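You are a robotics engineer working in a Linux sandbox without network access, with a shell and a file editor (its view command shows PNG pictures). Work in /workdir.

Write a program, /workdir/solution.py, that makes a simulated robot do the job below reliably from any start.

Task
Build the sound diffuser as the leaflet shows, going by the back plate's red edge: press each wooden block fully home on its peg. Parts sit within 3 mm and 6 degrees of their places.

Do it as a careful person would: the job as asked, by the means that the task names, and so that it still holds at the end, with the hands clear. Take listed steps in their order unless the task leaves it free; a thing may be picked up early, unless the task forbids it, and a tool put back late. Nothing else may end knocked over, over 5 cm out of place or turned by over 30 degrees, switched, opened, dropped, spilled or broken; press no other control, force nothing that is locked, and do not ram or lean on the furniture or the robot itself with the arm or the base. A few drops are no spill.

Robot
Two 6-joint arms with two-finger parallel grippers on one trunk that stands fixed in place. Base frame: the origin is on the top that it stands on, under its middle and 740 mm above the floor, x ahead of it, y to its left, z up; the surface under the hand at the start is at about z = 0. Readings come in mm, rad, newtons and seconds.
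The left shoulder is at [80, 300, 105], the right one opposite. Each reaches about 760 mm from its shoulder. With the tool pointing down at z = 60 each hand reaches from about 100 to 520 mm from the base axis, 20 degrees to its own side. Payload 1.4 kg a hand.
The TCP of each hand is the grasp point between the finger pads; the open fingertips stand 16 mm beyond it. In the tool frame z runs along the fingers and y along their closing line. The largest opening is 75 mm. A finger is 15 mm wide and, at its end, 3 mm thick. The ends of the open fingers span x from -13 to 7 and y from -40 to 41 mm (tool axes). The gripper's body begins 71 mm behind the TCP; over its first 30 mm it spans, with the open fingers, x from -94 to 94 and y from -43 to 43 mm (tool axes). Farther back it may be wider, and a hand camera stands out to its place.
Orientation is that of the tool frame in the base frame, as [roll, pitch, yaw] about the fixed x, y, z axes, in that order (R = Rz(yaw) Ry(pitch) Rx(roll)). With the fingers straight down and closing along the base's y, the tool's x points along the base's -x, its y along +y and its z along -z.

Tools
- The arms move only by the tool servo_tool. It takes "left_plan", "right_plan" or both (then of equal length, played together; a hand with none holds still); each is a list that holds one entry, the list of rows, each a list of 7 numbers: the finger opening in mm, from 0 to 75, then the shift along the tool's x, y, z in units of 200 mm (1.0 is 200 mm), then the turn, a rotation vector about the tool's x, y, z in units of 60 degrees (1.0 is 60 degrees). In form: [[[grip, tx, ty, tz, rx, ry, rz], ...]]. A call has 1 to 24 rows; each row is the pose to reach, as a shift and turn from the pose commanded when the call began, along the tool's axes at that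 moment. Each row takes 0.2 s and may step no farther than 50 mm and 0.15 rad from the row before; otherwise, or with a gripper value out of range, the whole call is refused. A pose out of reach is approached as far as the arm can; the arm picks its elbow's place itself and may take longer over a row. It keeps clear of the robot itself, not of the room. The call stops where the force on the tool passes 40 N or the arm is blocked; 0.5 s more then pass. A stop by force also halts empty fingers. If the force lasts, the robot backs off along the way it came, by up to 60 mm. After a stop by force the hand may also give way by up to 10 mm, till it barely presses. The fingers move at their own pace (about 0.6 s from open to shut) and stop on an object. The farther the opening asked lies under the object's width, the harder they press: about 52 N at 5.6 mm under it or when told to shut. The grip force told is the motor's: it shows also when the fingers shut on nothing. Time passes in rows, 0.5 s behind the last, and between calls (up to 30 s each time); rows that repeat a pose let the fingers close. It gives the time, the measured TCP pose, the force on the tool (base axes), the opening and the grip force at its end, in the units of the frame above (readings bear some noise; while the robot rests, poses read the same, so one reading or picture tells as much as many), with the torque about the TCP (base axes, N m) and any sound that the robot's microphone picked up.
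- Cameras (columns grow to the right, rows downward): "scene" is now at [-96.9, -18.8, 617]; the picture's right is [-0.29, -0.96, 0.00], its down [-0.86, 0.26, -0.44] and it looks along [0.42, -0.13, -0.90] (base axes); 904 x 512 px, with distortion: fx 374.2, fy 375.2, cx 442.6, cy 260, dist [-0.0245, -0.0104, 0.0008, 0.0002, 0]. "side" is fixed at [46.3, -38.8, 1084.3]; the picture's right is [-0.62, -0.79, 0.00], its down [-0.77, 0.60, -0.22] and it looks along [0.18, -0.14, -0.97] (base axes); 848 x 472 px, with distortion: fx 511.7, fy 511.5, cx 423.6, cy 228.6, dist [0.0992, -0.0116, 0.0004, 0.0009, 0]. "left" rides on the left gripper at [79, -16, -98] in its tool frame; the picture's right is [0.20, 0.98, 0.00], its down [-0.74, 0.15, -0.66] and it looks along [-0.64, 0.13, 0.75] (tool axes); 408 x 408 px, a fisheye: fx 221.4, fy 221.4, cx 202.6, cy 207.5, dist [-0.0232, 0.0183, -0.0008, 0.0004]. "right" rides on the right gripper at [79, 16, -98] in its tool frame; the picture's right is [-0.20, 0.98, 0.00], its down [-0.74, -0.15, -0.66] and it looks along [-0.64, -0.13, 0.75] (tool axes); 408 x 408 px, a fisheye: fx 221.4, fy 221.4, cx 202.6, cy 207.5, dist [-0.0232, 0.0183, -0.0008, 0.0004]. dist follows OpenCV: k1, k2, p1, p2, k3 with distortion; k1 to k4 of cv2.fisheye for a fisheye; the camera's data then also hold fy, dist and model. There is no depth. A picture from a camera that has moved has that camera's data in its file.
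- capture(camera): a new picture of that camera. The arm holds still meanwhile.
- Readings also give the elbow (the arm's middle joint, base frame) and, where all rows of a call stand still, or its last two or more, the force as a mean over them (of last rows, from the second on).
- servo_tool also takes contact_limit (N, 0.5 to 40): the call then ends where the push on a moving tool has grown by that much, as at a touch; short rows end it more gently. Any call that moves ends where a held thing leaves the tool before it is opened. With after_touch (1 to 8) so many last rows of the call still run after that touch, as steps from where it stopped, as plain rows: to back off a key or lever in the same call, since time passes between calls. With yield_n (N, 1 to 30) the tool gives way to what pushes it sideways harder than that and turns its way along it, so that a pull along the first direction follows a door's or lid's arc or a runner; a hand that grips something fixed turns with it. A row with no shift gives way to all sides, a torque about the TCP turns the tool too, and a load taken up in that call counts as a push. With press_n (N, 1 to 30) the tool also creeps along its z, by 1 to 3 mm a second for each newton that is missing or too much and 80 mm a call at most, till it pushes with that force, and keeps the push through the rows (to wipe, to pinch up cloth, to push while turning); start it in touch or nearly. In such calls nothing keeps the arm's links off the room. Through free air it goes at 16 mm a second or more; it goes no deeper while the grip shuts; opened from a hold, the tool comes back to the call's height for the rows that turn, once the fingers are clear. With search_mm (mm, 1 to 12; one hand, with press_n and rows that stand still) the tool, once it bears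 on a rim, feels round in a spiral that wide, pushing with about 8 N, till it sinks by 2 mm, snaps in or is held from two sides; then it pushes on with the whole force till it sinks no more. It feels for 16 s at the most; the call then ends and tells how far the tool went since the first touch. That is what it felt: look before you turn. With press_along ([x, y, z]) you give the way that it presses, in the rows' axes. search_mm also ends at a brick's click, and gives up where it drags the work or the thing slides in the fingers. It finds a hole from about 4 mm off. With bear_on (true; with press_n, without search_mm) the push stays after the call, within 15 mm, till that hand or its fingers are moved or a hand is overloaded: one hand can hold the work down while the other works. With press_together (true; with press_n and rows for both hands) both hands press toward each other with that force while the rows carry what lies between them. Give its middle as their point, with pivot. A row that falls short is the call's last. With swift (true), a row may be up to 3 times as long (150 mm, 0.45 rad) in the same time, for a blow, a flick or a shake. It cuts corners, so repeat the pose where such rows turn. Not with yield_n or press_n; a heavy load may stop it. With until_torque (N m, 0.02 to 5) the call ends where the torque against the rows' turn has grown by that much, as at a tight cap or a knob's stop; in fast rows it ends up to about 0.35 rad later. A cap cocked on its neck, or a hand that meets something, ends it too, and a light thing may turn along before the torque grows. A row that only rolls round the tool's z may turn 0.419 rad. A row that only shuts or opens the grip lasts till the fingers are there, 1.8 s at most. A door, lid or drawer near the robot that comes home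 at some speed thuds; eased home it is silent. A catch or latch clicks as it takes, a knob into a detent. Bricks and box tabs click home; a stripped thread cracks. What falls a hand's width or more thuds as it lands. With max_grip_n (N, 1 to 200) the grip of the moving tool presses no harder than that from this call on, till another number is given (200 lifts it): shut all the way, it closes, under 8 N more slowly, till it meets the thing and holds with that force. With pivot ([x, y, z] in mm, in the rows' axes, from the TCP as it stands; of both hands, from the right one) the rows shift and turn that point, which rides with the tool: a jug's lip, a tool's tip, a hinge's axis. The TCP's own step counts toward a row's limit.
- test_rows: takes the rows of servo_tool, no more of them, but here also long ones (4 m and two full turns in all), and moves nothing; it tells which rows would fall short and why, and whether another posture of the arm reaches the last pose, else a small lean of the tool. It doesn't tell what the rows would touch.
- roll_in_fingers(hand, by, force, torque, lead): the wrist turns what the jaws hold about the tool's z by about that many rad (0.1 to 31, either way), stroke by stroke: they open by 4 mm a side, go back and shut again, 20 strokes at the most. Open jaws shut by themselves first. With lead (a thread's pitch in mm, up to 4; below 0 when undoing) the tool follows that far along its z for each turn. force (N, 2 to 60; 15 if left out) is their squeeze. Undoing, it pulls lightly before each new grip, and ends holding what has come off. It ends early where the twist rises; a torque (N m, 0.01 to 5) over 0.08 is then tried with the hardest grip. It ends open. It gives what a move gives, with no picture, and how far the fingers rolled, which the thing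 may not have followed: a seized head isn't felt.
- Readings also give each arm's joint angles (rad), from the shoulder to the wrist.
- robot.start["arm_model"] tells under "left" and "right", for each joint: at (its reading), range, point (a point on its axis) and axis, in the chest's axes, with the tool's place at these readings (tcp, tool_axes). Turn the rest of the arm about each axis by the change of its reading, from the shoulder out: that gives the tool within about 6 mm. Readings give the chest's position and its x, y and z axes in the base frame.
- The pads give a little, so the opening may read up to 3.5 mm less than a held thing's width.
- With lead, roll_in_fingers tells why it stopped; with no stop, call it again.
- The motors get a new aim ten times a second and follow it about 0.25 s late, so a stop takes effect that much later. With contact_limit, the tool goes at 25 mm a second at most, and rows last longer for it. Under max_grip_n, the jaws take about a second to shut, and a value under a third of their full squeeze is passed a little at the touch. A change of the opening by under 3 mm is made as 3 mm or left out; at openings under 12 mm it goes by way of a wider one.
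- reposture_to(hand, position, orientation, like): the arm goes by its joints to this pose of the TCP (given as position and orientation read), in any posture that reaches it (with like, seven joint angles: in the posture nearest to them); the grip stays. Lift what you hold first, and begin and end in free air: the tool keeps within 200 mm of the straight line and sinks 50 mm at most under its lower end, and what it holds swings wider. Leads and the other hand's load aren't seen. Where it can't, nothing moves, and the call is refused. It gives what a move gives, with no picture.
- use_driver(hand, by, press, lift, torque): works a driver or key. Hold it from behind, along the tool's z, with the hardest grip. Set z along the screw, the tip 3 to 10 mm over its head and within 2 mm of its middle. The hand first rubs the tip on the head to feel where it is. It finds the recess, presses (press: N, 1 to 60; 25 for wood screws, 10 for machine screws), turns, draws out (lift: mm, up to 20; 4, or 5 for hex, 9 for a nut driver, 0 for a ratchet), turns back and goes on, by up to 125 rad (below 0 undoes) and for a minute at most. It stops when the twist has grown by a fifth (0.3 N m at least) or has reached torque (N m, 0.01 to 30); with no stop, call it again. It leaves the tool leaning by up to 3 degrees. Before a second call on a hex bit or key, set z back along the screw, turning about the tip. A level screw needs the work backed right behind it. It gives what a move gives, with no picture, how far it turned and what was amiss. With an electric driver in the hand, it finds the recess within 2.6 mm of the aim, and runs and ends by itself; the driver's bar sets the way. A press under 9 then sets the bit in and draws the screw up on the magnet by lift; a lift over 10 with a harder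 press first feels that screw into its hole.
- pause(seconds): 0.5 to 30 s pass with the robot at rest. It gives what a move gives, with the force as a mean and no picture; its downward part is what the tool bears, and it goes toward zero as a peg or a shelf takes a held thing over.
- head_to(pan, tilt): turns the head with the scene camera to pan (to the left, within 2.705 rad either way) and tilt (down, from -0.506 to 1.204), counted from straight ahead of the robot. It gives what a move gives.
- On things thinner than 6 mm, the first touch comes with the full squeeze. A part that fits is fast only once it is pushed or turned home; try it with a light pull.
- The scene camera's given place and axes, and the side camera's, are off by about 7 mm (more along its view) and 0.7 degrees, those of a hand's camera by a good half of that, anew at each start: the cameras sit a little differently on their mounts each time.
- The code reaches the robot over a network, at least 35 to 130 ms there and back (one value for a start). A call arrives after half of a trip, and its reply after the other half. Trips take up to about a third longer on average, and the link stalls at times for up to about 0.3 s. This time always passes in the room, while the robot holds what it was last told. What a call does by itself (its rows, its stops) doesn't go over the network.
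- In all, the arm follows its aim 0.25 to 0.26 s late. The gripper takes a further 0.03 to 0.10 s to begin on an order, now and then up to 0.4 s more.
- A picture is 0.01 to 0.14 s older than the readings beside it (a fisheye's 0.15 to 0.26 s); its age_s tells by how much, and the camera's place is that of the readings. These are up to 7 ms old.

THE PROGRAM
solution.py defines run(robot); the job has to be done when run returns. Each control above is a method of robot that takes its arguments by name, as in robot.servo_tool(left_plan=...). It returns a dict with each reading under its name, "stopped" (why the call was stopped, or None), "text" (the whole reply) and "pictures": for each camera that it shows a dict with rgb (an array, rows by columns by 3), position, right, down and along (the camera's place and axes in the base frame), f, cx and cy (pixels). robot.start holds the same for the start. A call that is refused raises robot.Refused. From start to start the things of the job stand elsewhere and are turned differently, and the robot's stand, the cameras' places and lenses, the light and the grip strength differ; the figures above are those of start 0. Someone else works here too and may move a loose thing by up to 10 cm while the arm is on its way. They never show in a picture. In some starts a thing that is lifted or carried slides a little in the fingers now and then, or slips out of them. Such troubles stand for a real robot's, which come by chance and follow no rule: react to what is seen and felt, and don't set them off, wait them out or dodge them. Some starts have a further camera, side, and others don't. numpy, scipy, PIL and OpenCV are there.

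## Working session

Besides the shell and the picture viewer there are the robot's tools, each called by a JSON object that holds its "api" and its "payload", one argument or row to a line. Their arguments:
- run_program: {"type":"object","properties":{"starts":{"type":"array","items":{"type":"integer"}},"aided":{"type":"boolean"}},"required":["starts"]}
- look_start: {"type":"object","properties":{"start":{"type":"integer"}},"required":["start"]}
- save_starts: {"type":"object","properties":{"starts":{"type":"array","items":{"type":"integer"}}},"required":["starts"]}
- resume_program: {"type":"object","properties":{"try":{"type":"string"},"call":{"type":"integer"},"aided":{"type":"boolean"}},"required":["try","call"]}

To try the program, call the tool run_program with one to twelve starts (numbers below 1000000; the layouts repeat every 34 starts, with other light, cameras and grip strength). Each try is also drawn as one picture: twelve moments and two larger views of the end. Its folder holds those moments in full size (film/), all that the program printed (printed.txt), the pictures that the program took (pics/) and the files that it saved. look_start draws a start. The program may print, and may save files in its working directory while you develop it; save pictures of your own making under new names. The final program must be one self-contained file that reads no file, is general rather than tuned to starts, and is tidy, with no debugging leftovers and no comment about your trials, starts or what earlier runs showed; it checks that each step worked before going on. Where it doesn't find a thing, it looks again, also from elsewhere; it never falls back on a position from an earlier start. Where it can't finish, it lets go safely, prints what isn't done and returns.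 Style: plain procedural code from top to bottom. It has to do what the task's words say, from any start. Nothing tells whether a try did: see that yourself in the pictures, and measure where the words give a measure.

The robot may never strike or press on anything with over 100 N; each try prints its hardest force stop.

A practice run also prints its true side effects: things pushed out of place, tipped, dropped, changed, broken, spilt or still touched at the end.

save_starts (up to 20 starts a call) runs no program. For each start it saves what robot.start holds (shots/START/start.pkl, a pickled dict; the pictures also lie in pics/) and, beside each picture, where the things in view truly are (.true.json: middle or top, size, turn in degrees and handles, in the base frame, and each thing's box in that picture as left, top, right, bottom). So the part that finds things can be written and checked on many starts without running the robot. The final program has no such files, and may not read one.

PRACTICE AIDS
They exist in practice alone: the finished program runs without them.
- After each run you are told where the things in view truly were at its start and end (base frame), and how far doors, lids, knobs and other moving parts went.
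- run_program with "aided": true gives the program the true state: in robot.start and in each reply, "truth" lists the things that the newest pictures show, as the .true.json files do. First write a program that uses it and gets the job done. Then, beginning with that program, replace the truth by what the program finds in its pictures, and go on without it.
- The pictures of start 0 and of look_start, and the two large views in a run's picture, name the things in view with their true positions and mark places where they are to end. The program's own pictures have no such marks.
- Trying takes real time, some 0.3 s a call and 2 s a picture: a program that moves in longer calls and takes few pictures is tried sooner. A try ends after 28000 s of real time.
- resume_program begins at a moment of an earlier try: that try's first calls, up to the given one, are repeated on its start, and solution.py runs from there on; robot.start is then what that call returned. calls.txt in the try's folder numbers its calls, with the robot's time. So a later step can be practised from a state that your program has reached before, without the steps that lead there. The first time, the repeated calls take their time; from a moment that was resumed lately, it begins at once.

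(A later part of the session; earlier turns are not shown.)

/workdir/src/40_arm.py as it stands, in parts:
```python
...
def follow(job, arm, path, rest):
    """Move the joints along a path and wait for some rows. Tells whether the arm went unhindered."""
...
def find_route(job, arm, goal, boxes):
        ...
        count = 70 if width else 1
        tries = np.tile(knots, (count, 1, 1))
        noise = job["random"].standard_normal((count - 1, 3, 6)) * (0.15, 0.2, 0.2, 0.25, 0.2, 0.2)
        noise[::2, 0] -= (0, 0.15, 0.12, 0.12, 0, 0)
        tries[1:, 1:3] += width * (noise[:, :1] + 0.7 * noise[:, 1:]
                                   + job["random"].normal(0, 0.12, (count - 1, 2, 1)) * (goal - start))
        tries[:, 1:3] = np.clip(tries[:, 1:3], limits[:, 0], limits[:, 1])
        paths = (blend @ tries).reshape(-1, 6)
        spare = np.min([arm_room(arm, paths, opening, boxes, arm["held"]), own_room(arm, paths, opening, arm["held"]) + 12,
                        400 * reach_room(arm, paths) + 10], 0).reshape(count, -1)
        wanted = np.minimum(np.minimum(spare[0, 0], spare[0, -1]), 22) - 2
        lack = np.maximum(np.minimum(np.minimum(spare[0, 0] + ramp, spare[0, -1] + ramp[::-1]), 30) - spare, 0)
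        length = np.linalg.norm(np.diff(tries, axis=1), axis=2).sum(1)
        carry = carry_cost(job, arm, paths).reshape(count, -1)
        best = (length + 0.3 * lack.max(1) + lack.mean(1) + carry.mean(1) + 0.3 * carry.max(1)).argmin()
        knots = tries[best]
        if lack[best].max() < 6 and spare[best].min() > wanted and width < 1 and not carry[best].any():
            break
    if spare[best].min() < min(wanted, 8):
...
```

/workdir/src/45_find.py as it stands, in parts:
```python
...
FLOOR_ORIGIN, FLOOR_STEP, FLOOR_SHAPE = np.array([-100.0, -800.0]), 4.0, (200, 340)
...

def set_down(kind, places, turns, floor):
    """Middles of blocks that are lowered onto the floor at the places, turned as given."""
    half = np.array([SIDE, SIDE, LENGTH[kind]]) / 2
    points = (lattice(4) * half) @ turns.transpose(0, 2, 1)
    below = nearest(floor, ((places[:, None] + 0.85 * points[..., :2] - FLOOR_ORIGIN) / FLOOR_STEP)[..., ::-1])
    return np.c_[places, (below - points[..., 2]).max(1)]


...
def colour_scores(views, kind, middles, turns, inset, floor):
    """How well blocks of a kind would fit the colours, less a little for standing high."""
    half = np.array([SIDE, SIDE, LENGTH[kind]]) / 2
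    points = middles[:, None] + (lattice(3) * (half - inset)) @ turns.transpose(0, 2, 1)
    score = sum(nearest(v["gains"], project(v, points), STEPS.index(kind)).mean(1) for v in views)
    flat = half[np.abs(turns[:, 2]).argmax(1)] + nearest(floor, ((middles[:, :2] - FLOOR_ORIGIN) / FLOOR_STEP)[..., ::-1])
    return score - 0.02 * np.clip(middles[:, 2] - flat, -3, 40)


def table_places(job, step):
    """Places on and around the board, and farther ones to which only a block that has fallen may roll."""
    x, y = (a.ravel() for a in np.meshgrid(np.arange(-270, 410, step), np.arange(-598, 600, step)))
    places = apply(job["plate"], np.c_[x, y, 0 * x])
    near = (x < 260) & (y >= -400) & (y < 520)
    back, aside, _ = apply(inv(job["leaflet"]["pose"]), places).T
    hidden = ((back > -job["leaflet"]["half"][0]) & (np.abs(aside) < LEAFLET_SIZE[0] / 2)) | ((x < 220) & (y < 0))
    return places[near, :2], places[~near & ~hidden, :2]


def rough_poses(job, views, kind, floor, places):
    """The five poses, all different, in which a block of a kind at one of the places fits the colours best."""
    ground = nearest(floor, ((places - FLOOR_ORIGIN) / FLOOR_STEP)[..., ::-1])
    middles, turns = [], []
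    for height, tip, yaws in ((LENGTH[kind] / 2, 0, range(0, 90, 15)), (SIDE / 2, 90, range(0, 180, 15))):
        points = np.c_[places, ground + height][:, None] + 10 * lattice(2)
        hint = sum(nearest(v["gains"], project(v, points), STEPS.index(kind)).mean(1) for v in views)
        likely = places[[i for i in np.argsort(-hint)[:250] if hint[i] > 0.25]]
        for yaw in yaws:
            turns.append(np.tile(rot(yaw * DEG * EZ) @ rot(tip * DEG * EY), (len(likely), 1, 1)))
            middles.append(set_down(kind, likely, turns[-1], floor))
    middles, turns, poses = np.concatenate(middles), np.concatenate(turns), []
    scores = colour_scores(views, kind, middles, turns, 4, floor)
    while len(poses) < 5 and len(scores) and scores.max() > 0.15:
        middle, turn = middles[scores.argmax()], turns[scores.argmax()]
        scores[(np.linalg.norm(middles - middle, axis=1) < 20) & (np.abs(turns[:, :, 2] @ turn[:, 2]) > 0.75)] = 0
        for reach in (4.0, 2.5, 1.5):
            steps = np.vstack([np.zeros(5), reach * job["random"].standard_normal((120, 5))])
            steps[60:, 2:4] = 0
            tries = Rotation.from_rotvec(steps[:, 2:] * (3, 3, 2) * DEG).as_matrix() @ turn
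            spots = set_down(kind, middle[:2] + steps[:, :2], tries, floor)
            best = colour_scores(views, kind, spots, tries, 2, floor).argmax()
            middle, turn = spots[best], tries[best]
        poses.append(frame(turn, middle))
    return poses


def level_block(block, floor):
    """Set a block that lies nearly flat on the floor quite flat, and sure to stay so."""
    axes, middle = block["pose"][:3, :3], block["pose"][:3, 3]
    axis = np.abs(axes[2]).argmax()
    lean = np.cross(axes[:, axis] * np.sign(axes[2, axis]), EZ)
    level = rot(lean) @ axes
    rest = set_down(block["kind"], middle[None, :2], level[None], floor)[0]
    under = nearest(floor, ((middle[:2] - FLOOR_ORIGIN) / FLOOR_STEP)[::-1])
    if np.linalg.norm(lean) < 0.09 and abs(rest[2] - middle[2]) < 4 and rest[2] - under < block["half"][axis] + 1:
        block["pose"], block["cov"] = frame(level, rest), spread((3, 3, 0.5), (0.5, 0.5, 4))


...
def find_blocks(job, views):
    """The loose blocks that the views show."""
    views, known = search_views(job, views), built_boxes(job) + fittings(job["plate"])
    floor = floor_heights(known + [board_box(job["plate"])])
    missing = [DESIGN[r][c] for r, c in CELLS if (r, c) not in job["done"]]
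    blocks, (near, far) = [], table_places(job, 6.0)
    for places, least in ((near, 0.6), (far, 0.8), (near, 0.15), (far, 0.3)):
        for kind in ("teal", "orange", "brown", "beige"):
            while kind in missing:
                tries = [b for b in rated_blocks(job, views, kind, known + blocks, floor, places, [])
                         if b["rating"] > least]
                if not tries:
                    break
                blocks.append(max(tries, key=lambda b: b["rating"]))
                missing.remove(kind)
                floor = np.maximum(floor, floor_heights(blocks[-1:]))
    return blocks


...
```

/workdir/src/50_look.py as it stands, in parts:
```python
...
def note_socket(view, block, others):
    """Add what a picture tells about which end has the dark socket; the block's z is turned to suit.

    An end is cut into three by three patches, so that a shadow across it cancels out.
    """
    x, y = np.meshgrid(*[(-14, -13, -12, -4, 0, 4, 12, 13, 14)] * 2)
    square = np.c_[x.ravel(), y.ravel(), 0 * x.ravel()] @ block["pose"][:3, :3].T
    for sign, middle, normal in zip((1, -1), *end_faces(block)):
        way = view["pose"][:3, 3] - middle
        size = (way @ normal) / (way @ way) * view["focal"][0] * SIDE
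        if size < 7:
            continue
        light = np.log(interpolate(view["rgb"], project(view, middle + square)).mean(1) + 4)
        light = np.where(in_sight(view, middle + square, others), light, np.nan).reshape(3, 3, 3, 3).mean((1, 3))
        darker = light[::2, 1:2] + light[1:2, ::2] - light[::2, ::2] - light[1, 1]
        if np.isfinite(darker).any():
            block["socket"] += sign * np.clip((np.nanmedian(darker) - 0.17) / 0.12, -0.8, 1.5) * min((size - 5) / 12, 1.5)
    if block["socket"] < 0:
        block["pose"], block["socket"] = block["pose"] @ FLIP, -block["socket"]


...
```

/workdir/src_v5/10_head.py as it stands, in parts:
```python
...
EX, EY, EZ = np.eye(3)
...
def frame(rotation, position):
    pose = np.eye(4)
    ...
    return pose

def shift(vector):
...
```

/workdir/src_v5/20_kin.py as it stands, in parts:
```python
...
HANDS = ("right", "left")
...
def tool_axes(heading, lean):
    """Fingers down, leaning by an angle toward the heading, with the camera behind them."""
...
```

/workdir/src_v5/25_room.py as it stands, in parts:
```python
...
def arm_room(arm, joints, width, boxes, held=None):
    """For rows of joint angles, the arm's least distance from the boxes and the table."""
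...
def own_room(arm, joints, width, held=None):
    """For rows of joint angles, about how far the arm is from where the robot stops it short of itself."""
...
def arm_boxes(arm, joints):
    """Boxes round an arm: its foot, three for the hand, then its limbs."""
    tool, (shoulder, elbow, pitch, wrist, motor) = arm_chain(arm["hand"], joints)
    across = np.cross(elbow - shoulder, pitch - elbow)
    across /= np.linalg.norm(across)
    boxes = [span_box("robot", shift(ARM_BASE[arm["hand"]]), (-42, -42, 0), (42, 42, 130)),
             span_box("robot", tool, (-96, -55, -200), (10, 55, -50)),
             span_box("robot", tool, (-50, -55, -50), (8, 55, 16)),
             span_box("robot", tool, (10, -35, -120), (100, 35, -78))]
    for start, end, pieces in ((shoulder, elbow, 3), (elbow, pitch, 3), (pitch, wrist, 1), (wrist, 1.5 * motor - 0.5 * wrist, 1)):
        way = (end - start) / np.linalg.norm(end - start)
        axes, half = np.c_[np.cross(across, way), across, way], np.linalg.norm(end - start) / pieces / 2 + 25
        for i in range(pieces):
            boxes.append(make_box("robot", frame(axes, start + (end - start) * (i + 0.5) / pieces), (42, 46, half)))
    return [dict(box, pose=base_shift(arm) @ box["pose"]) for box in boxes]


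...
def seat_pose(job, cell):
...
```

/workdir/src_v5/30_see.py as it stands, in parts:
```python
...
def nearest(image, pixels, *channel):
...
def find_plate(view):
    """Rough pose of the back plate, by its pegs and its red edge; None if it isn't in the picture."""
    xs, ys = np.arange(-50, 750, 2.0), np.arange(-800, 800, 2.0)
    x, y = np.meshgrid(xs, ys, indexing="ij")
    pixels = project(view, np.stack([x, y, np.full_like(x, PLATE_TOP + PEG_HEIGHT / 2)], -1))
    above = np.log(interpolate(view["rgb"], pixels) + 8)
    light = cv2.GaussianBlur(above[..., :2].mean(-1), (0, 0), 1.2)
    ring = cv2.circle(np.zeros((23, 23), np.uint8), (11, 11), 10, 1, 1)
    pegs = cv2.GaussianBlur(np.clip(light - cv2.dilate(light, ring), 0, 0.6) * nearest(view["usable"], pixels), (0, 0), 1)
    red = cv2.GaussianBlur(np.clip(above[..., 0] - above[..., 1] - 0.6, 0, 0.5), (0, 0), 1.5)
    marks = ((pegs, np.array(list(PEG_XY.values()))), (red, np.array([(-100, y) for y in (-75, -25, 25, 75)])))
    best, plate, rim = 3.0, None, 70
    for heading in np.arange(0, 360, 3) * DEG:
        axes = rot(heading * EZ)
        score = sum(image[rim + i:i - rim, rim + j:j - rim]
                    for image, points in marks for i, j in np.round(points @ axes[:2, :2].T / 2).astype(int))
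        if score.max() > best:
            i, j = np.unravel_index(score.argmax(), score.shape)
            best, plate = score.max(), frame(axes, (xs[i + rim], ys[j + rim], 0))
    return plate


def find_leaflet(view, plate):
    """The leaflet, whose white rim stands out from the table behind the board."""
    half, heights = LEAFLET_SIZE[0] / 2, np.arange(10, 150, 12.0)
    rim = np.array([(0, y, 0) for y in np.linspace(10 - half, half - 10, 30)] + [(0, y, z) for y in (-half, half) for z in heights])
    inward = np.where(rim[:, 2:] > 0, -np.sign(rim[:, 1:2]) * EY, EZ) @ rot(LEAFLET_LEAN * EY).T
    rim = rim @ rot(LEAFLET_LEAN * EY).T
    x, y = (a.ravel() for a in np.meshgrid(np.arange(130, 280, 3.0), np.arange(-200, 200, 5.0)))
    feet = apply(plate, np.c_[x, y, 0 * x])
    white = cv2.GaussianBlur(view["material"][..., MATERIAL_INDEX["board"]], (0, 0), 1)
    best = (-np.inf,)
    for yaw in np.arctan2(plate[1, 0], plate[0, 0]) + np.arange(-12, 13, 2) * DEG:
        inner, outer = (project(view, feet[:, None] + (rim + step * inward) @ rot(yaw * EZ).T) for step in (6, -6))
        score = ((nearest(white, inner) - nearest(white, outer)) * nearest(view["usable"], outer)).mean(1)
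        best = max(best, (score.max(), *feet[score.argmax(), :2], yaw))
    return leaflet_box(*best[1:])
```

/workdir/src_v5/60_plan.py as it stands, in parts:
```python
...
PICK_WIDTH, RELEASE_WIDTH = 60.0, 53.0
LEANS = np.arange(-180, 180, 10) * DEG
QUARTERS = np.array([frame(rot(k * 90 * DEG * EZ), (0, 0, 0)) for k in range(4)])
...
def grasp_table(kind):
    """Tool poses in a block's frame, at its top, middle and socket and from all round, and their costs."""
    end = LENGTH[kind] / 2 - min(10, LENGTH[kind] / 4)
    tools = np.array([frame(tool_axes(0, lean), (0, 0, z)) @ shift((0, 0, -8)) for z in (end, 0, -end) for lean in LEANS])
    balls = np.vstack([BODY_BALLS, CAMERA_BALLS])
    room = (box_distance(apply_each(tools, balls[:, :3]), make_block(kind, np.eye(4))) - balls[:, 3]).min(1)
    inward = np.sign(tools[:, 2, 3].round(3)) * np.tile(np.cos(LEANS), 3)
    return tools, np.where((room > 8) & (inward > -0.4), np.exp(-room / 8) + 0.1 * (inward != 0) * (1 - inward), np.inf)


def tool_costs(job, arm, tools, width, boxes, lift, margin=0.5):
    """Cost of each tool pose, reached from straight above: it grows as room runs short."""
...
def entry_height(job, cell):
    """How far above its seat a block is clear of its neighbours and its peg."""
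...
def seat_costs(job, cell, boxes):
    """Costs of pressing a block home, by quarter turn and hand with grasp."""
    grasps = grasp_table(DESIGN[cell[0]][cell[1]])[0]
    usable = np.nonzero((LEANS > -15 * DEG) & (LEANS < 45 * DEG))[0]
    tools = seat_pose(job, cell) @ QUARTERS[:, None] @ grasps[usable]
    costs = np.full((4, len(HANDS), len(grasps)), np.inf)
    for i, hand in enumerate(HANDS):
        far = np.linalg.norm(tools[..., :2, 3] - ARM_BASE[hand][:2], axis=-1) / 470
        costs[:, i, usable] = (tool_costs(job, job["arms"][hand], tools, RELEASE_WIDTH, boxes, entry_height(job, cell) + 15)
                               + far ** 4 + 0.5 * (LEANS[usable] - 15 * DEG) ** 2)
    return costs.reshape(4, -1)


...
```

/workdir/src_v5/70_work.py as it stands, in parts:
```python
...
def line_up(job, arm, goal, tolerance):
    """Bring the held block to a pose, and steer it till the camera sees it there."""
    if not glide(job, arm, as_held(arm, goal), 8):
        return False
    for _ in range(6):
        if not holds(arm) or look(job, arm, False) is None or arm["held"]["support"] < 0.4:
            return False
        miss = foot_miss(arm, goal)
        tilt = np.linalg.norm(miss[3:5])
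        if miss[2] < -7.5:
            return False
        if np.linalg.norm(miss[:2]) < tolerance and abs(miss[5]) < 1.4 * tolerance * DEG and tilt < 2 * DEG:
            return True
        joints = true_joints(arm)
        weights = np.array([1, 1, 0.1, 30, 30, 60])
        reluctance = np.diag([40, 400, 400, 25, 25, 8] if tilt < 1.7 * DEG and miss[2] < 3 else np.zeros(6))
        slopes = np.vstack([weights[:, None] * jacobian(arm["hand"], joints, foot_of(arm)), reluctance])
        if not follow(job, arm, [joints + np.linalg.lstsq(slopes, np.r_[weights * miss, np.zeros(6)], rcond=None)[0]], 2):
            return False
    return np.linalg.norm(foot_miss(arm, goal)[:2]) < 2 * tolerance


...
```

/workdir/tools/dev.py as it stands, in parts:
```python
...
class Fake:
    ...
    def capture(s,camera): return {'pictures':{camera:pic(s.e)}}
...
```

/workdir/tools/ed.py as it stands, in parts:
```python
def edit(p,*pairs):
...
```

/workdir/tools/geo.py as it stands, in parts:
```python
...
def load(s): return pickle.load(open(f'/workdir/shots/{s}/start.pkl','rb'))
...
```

View /workdir/v/a.png

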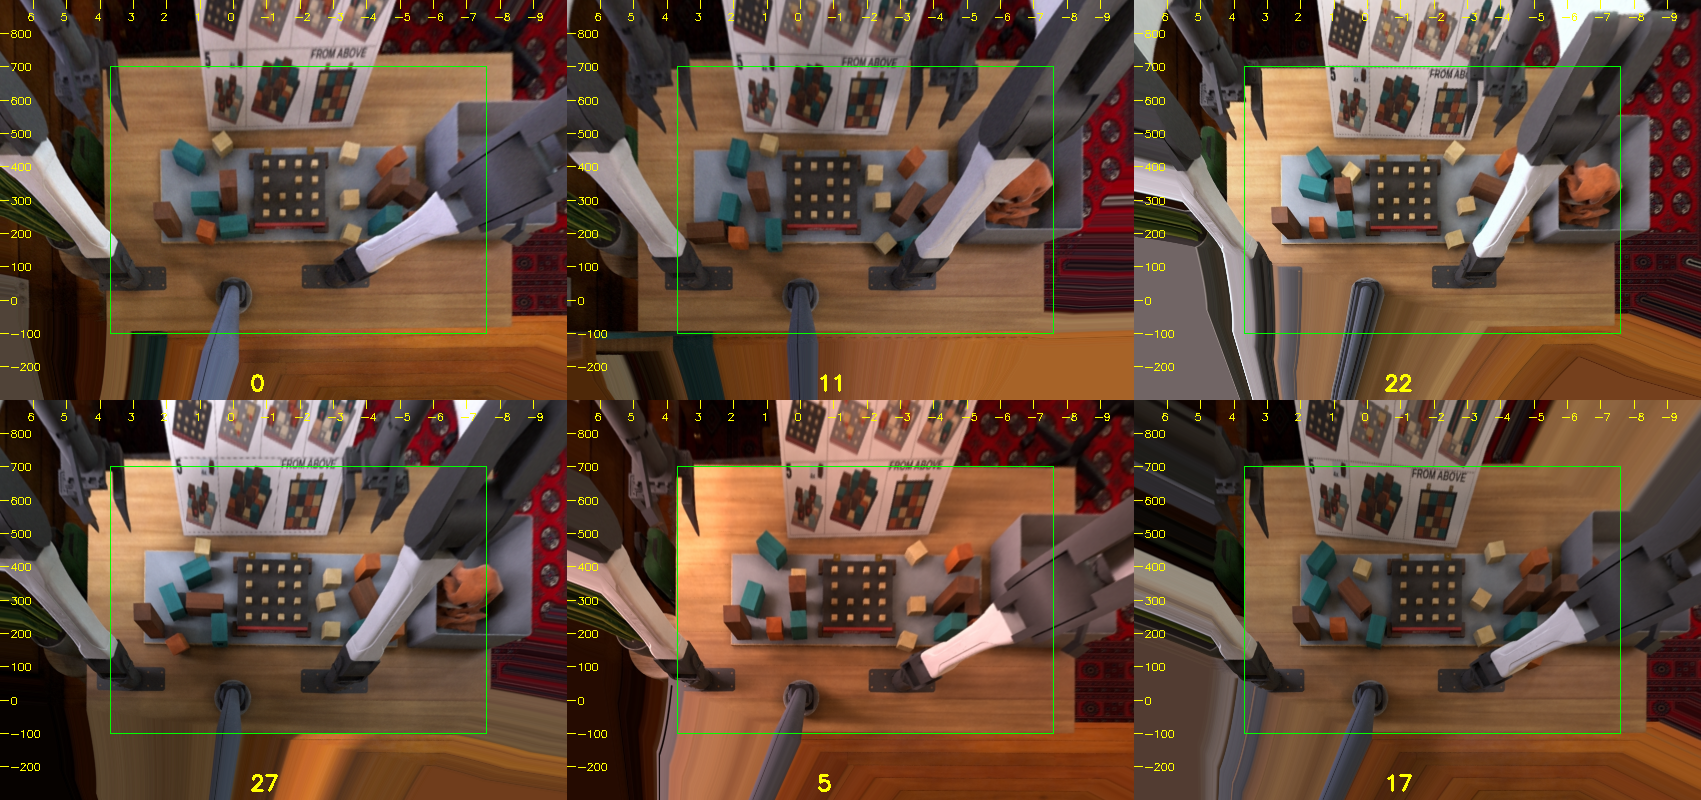

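```bash
cd /workdir && cat > /tmp/e.py <<'E'
exec(open('/workdir/tools/ed.py').read())
edit('/workdir/src/45_find.py',
('np.arange(-598, 600, step)','np.arange(-598, 520, step)'),
('near = (x < 260) & (y >= -400) & (y < 520)','near = (x < 260) & (y >= -400)'),
('((near, 0.6), (far, 0.8), (near, 0.15), (far, 0.3))','((near, 0.6), (far, 0.4), (near, 0.15))'))
E
python3 /tmp/e.py; tools/build.sh spy trace; tail -5 runs/021_start56/calls.txt; sed -n 455,462p runs/021_start56/calls.txt | cut -c1-150; cat exp/trace.py | tail -40
```

```text
2064 solution.py
655 1217.7 s servo_tool
656 1221.2 s servo_tool
657 1224.8 s servo_tool
658 1224.9 s capture
659 1230.1 s servo_tool
455 629.7 s servo_tool
456 630.6 s reposture_to
457 634.2 s servo_tool
458 637.9 s servo_tool
459 638.0 s capture
460 639.8 s reposture_to
461 644.9 s servo_tool
462 644.9 s capture
def _plan(r,job,cell):
    if r['cost']==np.inf: say('PLAN',cell,None); return
    b=r['block']; say('PLAN',cell,b['kind'],b['pose'][:3,3].round(),'z',b['pose'][:3,2].round(1),'sock %.1f'%b['socket'],r['hand'],'cost %.1f'%r['cost'],'SKEW %s'%fmt(r['skew'])[2:] if r['skew'].any() else '','lean %.0f'%(np.arccos(-(b['pose']@r['grasp'])[2,2])/DEG),'->',r['cell'] or (r['target'][:3,3].round(),r['target'][:3,2].round(1)),'lean %.0f'%(np.arccos(-(r['target']@r['grasp'])[2,2])/DEG))
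wrap('plan_move',_plan)
def simple(name): wrap(name,lambda r,*a,**k: say('',name,r if not isinstance(r,list) else len(r)))
for n in ('pick_up','put_down','press_home','bear_down','tamp','let_go','survey','inspect_ends','avoid','seat_error','lower_past'): simple(n)
def _line(r,job,arm,goal,tol): say('  line_up','%.0f'%(goal[2,3]-arm['held']['half'][2]-PLATE_TOP),r,fmt(foot_miss(arm,goal)))
wrap('line_up',_line)
def _wig(r,job,arm,place): say('  WIGGLE',r,fmt(foot_miss(arm,place))[:3])
wrap('wiggle',_wig)
_again=find_again
def find_again(job,view,b):
    p=b['pose']; r=_again(job,view,b)
    if not r or b['pose'] is not p: say(' again',b['kind'],r,p[:3,3].round(),p[:3,2].round(1),'->',b['pose'][:3,3].round(),b['pose'][:3,2].round(1),'rating %.2f sup %.2f'%(b['rating'],b['support']))
    return r
def _rise(r,job,arm,h):
    if h==10: say('  RETRY')
wrap('rise',_rise)
def _room(r,*a,**k):
    if not r: say('  no room')
wrap('has_room',_room)
def _press(r,job,arm,point,force): say('   press',force,r,'F',arm['force'].round())
wrap('press_with',_press)
def _glide(r,job,arm,tool,*a,**k): say('   glide',r,'off',fmt(offset(true_tool(arm),tool)),'push',motor_push(arm)/DEG,'F',arm['force'].round())
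wrap('glide',_glide)
_run=run
def run(robot):
    try: _run(Spy(robot))
    finally:
        save()
        say('END',sorted(JOB[0]['done']))
```

```bash
cd /workdir && cat > tools/mkresume.py <<'E'
import sys,pickle,base64,zlib
run,i=sys.argv[1],int(sys.argv[2])
L=pickle.load(open(f'/workdir/runs/{run}/log.pkl','rb'))
blob=base64.b64encode(zlib.compress(pickle.dumps(L[i+1]['job']))).decode()
open('/workdir/exp/resume.py','w').write(f'''
import base64,zlib
def begin(robot):
    job=pickle.loads(zlib.decompress(base64.b64decode("{blob}")))
    job['robot']=robot; JOB[0]=job
    robot.start=dict(robot.start,pictures={{h:robot.capture(camera=h)['pictures'][h] for h in HANDS}})
    return job
_fill=fill_cell
def fill_cell(job,cell): return cell in job['done'] or _fill(job,cell)
''')
E
python3 tools/mkresume.py 021_start56 458; cat tools/build.sh; tools/build.sh spy trace resume
```

```text
#!/bin/bash
cd /workdir; python3 - "$@" <<'P'
import glob,sys
parts=[open(f).read().strip('\n') for f in sorted(glob.glob('src/*.py'))+['exp/%s.py'%x for x in sys.argv[1:]]]
open('solution.py','w').write('\n\n\n'.join(parts)+'\n')
P
python3 -c "import solution" && wc -l solution.py
2074 solution.py
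```

{"api": "resume_program", "payload": {
  "try": "021_start56",
  "call": 458,
  "aided": true
}}

```text
start 56: the program ran to its end; ended at 1078 s after 310 calls; force stops 0; side effects: none; picture: runs/022_start56/film.png
truly, at the start (base frame, mm): orange diffuser block middle [386.0, -415.0, 37.0], turned 23.0 degrees; brown diffuser block middle [269.0, 58.0, 62.0], turned -87.0 degrees; beige diffuser block middle [264.0, -296.0, 25.0], turned -170.0 degrees; teal diffuser block middle [197.0, 57.0, 50.0], turned -86.0 degrees; teal diffuser block middle [312.0, 151.0, 33.0], turned -107.0 degrees; beige diffuser block middle [165.0, -261.0, 25.0], turned -164.0 degrees; brown diffuser block middle [308.0, -363.0, 33.0], turned 73.0 degrees; orange diffuser block middle [195.0, 139.0, 37.0], turned -89.0 degrees; brown diffuser block middle [271.0, -439.0, 62.0], turned -89.0 degrees; orange diffuser block middle [193.0, -437.0, 37.0], turned -89.0 degrees; beige diffuser block middle [361.0, 44.0, 25.0], turned -128.0 degrees; beige diffuser block middle [422.0, -262.0, 25.0], turned 139.0 degrees; teal diffuser block middle [378.0, 132.0, 33.0], turned 36.0 degrees; brown diffuser block middle [195.0, 219.0, 62.0], turned -88.0 degrees; teal diffuser block middle [186.0, -371.0, 33.0], turned -117.0 degrees; diffuser back plate middle [306.0, -110.0, 27.0], turned -90.0 degrees
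truly, at the end (base frame, mm): orange diffuser block middle [317.0, -133.0, 55.0], turned -180.0 degrees; brown diffuser block middle [317.0, -43.0, 80.0], turned -180.0 degrees; beige diffuser block middle [318.0, -178.0, 43.0], turned -179.0 degrees; teal diffuser block middle [362.0, -88.0, 68.0], turned -90.0 degrees; teal diffuser block middle [272.0, -43.0, 68.0], turned 0.0 degrees; beige diffuser block middle [227.0, -134.0, 43.0], turned -90.0 degrees; brown diffuser block middle [227.0, -89.0, 80.0], turned -90.0 degrees; orange diffuser block middle [273.0, -178.0, 55.0], turned -180.0 degrees; brown diffuser block middle [362.0, -133.0, 80.0], turned 0.0 degrees; orange diffuser block middle [227.0, -44.0, 55.0], turned 90.0 degrees; beige diffuser block middle [272.0, -88.0, 43.0], turned -179.0 degrees; beige diffuser block middle [362.0, -43.0, 43.0], turned 91.0 degrees; teal diffuser block middle [363.0, -178.0, 68.0], turned 90.0 degrees; brown diffuser block middle [272.0, -133.0, 80.0], turned -179.0 degrees; teal diffuser block middle [228.0, -178.0, 68.0], turned -90.0 degrees; orange t-shirt middle [306.0, -635.0, 36.0], its own corners (two of the hem, then the upper outer ends) [[310.0, -714.0, 5.0], [302.0, -642.0, 5.0], [404.0, -586.0, 5.0], [229.0, -690.0, 5.0]], the middle of its top edge [329.0, -551.0, 9.0], 20% lying open
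```

```bash
cd /workdir && tools/odd.sh 022_start56; grep -E "PLAN|found" runs/022_start56/trace.txt | cut -c1-170; rm -rf src_v6; cp -r src src_v6
```

```text
== 022_start56 plans 9 surveys 2 retries 1 wiggles 2 inspect 0 press35 0 [310 t1078 r1306
[17] PLAN (3, 3) teal [ 626 -439 21] z [ 0.9 -0.5 -0 ] sock 3.3 right cost 2.8 lean 30 -> (([375., 148., 33]), ([0., 1., 0])) lean 30
[29] ! servo_tool ['follow', 'follow', 'travel', 'come_over'] stopped in row 7 (right hand): the held thing left the tool; the commanded pose is now the measured one
[30] travel r False [375 144 98] off [ 59.7 -498.1 31.8 -15.7 41.7 -126.2]
[30] put_down False
[3 t0 r748]  found 4 in 1 least 0.78
[6 t645 r755]  found 5 in 2 least 0.78
[12 t663 r770]  found 5 in 3 least 0.92
[17 t679 r784]  found 5 in 4 least 1.28
[17 t679 r785] PLAN (3, 3) teal [ 626. -439.   21.] z [ 0.9 -0.5 -0. ] sock 3.3 right cost 2.8  lean 30 -> (array([375., 148.,  33.]), array([0., 1., 0.])) lean 30
[36 t704 r813]  found 4 in 1 least 0.77
[39 t711 r820]  found 5 in 2 least 0.77
[43 t723 r830]  found 5 in 3 least 0.89
[46 t731 r837]  found 5 in 4 least 1.14
[46 t731 r837] PLAN (3, 3) teal [ 488. -360.   21.] z [ 1.  -0.2 -0. ] sock 1.9 right cost 2.9  lean 20 -> (array([405.,  98.,  33.]), array([0., 1., 0.])) lean 20
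[67 t758 r880] PLAN (3, 3) teal [406.  98.  33.] z [0. 1. 0.] sock 13.2 left cost 1.5  lean 40 -> (array([335., 108.,  50.]), array([0., 0., 1.])) lean 50
[91 t798 r924] PLAN (3, 3) teal [333. 107.  50.] z [0. 0. 1.] sock 19.2 right cost 0.3  lean 30 -> (3, 3) lean 30
[123 t844 r981] PLAN (0, 2) brown [ 284. -449.   63.] z [-0. -0.  1.] sock 1.8 right cost 0.8  lean 40 -> (0, 2) lean 40
[178 t902 r1065] PLAN (1, 0) brown [284.  47.  62.] z [0. 0. 1.] sock 5.9 right cost 0.6  lean 30 -> (1, 0) lean 30
[209 t940 r1118] PLAN (2, 2) brown [210. 208.  63.] z [ 0. -0.  1.] sock 2.0 right cost 0.4  lean 40 -> (2, 2) lean 40
[248 t992 r1188] PLAN (3, 1) brown [ 322. -375.   33.] z [ 0.4  0.9 -0. ] sock 2.4 right cost 2.0  lean 30 -> (array([215.,  98.,  62.]), array([0., 0., 1.])) lean 60
[268 t1019 r1222] PLAN (3, 1) brown [215.  99.  62.] z [0. 0. 1.] sock 2.4 right cost 0.5  lean 30 -> (3, 1) lean 30
```

```bash
cd /workdir && tools/build.sh && awk 'length>120{print FILENAME":"FNR": "length}' src/*.py; python3 - <<'E'
import ast,re
s=open('/workdir/solution.py').read()
t=ast.parse(s)
names=[n.name for n in t.body if isinstance(n,ast.FunctionDef)]+[x.id for n in t.body if isinstance(n,ast.Assign) for tt in n.targets for x in ast.walk(tt) if isinstance(x,ast.Name)]
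for n in names:
    if len(re.findall(r'\b'+n+r'\b',s))<2: print('unused',n)
for f in ast.walk(t):
    if isinstance(f,ast.FunctionDef):
        stored={x.id for x in ast.walk(f) if isinstance(x,ast.Name) and isinstance(x.ctx,ast.Store)}|{a.arg for a in f.args.args}
        loaded={x.id for x in ast.walk(f) if isinstance(x,ast.Name) and isinstance(x.ctx,ast.Load)}
        u=stored-loaded-{'_'}
        if u: print(f.name,u)
for k in set(re.findall(r'"(\w+)":',s)):
    if len(re.findall(r'"'+k+r'"',s))<2: print('key',k)
E
grep -n "#" solution.py
```

```text
1981 solution.py
src/25_room.py:95: 130
src/30_see.py:285: 122
src/30_see.py:302: 132
src/40_arm.py:217: 123
src/45_find.py:59: 122
src/50_look.py:184: 122
src/60_plan.py:16: 122
src/60_plan.py:68: 124
src/70_work.py:189: 122
unused run
key table
key _plan
12:# ---------------------------------------------------------------- the kit
14:# The leaflet's steps in their order, and its view from above (red edge at the bottom).
30:# Colours as seen beside the grey board: mean and spread of redness, yellowness and lightness.
47:# ---------------------------------------------------------------- geometry
142:# ---------------------------------------------------------------- the arms
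215:# ---------------------------------------------------------------- keeping clear of things
217:# Balls that fill the gripper, as x, y, z and radius in the tool frame; a finger's y counts from its pad.
225:# The coarser shapes by which the robot keeps clear of itself: fingers, gripper and camera; trunk, feet and mast.
360:# ---------------------------------------------------------------- pictures
469:# ---------------------------------------------------------------- fitting boxes to pictures
675:# ---------------------------------------------------------------- moving an arm
677:# An arm's errors: joint offsets, sag, wind-up under the motors' push, camera mount, base shift.
682:# How far a joint's aim has to lead it, forward and backward, and by how many rows the wrist lags the arm.
928:# ---------------------------------------------------------------- finding loose blocks
1111:# ---------------------------------------------------------------- looking
1431:# ---------------------------------------------------------------- choosing grasps and places
1436:# A block that is hard to get at may be gripped higher and askew; the pads then square it.
1611:# ---------------------------------------------------------------- taking blocks and putting them down
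1766:# ---------------------------------------------------------------- pressing blocks home
1769:# With a block in the hand the push stays under the robot's stop, whose backing off would lift the plate.
1927:# ---------------------------------------------------------------- the job
```

```bash
cd /workdir && cat > /tmp/e.py <<'E'
exec(open('/workdir/tools/ed.py').read())
edit('/workdir/src/25_room.py',
('''    for start, end, pieces in ((shoulder, elbow, 3), (elbow, pitch, 3), (pitch, wrist, 1), (wrist, 1.5 * motor - 0.5 * wrist, 1)):
''','''    limbs = ((shoulder, elbow, 3), (elbow, pitch, 3), (pitch, wrist, 1), (wrist, 1.5 * motor - 0.5 * wrist, 1))
    for start, end, pieces in limbs:
'''))
edit('/workdir/src/30_see.py',
('''    pegs = cv2.GaussianBlur(np.clip(light - cv2.dilate(light, ring), 0, 0.6) * nearest(view["usable"], pixels), (0, 0), 1)
''','''    spots = np.clip(light - cv2.dilate(light, ring), 0, 0.6) * nearest(view["usable"], pixels)
    pegs = cv2.GaussianBlur(spots, (0, 0), 1)
'''),
('''    rim = np.array([(0, y, 0) for y in np.linspace(10 - half, half - 10, 30)] + [(0, y, z) for y in (-half, half) for z in heights])
''','''    rim = np.array([(0, y, 0) for y in np.linspace(10 - half, half - 10, 30)]
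                   + [(0, y, z) for y in (-half, half) for z in heights])
'''))
edit('/workdir/src/40_arm.py',
('''        spare = np.min([arm_room(arm, paths, opening, boxes, arm["held"]), own_room(arm, paths, opening, arm["held"]) + 12,
''','''        spare = np.min([arm_room(arm, paths, opening, boxes, arm["held"]),
                        own_room(arm, paths, opening, arm["held"]) + 12,
'''))
edit('/workdir/src/45_find.py',
('''    flat = half[np.abs(turns[:, 2]).argmax(1)] + nearest(floor, ((middles[:, :2] - FLOOR_ORIGIN) / FLOOR_STEP)[..., ::-1])
''','''    flat = half[np.abs(turns[:, 2]).argmax(1)] + floor_at(floor, middles[:, :2])
'''),
('''def set_down(kind''','''def floor_at(floor, places):
    return nearest(floor, ((places - FLOOR_ORIGIN) / FLOOR_STEP)[..., ::-1])


def set_down(kind'''),
('nearest(floor, ((places[:, None] + 0.85 * points[..., :2] - FLOOR_ORIGIN) / FLOOR_STEP)[..., ::-1])','floor_at(floor, places[:, None] + 0.85 * points[..., :2])'),
('ground = nearest(floor, ((places - FLOOR_ORIGIN) / FLOOR_STEP)[..., ::-1])','ground = floor_at(floor, places)'),
('under = nearest(floor, ((middle[:2] - FLOOR_ORIGIN) / FLOOR_STEP)[::-1])','under = floor_at(floor, middle[:2])'))
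edit('/workdir/src/50_look.py',
('''            block["socket"] += sign * np.clip((np.nanmedian(darker) - 0.17) / 0.12, -0.8, 1.5) * min((size - 5) / 12, 1.5)
''','''            evidence = np.clip((np.nanmedian(darker) - 0.17) / 0.12, -0.8, 1.5)
            block["socket"] += sign * evidence * min((size - 5) / 12, 1.5)
'''))
edit('/workdir/src/60_plan.py',
('''    tools = np.array([frame(tool_axes(0, lean), (0, 0, z)) @ shift((0, 0, -8)) for z in (end, 0, -end) for lean in LEANS])
''','''    tools = np.array([frame(tool_axes(0, lean), z * EZ) @ shift(-8 * EZ) for z in (end, 0, -end) for lean in LEANS])
'''),
('''        costs[:, i, usable] = (tool_costs(job, job["arms"][hand], tools, RELEASE_WIDTH, boxes, entry_height(job, cell) + 15)
''','''        costs[:, i, usable] = (tool_costs(job, job["arms"][hand], tools, RELEASE_WIDTH, boxes, lift)
'''),
('''    tools = seat_pose(job, cell) @ QUARTERS[:, None] @ grasps[usable]
''','''    tools, lift = seat_pose(job, cell) @ QUARTERS[:, None] @ grasps[usable], entry_height(job, cell) + 15
'''))
edit('/workdir/src/70_work.py',
('''        if not follow(job, arm, [joints + np.linalg.lstsq(slopes, np.r_[weights * miss, np.zeros(6)], rcond=None)[0]], 2):
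''','''        step = np.linalg.lstsq(slopes, np.r_[weights * miss, np.zeros(6)], rcond=None)[0]
        if not follow(job, arm, [joints + step], 2):
'''))
E
python3 /tmp/e.py; awk 'length>120{print FILENAME":"FNR": "length}' src/*.py; OMP_NUM_THREADS=1 python3 tools/resurvey.py 021_start56 459 | tail -2; tools/build.sh spy trace
```

```text
459 6 2.0s [('brown', [322, -375, 33], np.float64(4.3)), ('brown', [285, 47, 63], np.float64(2.99)), ('brown', [211, 208, 63], np.float64(1.63)), ('brown', [284, -450, 62], np.float64(1.39)), ('teal', [627, -440, 21], np.float64(1.49))]
459 7 2.3s [('brown', [322, -375, 33], np.float64(5.14)), ('brown', [285, 47, 63], np.float64(3.0)), ('brown', [285, -450, 63], np.float64(1.99)), ('brown', [211, 208, 63], np.float64(1.63)), ('teal', [624, -439, 24], np.float64(2.37))]
2074 solution.py
```

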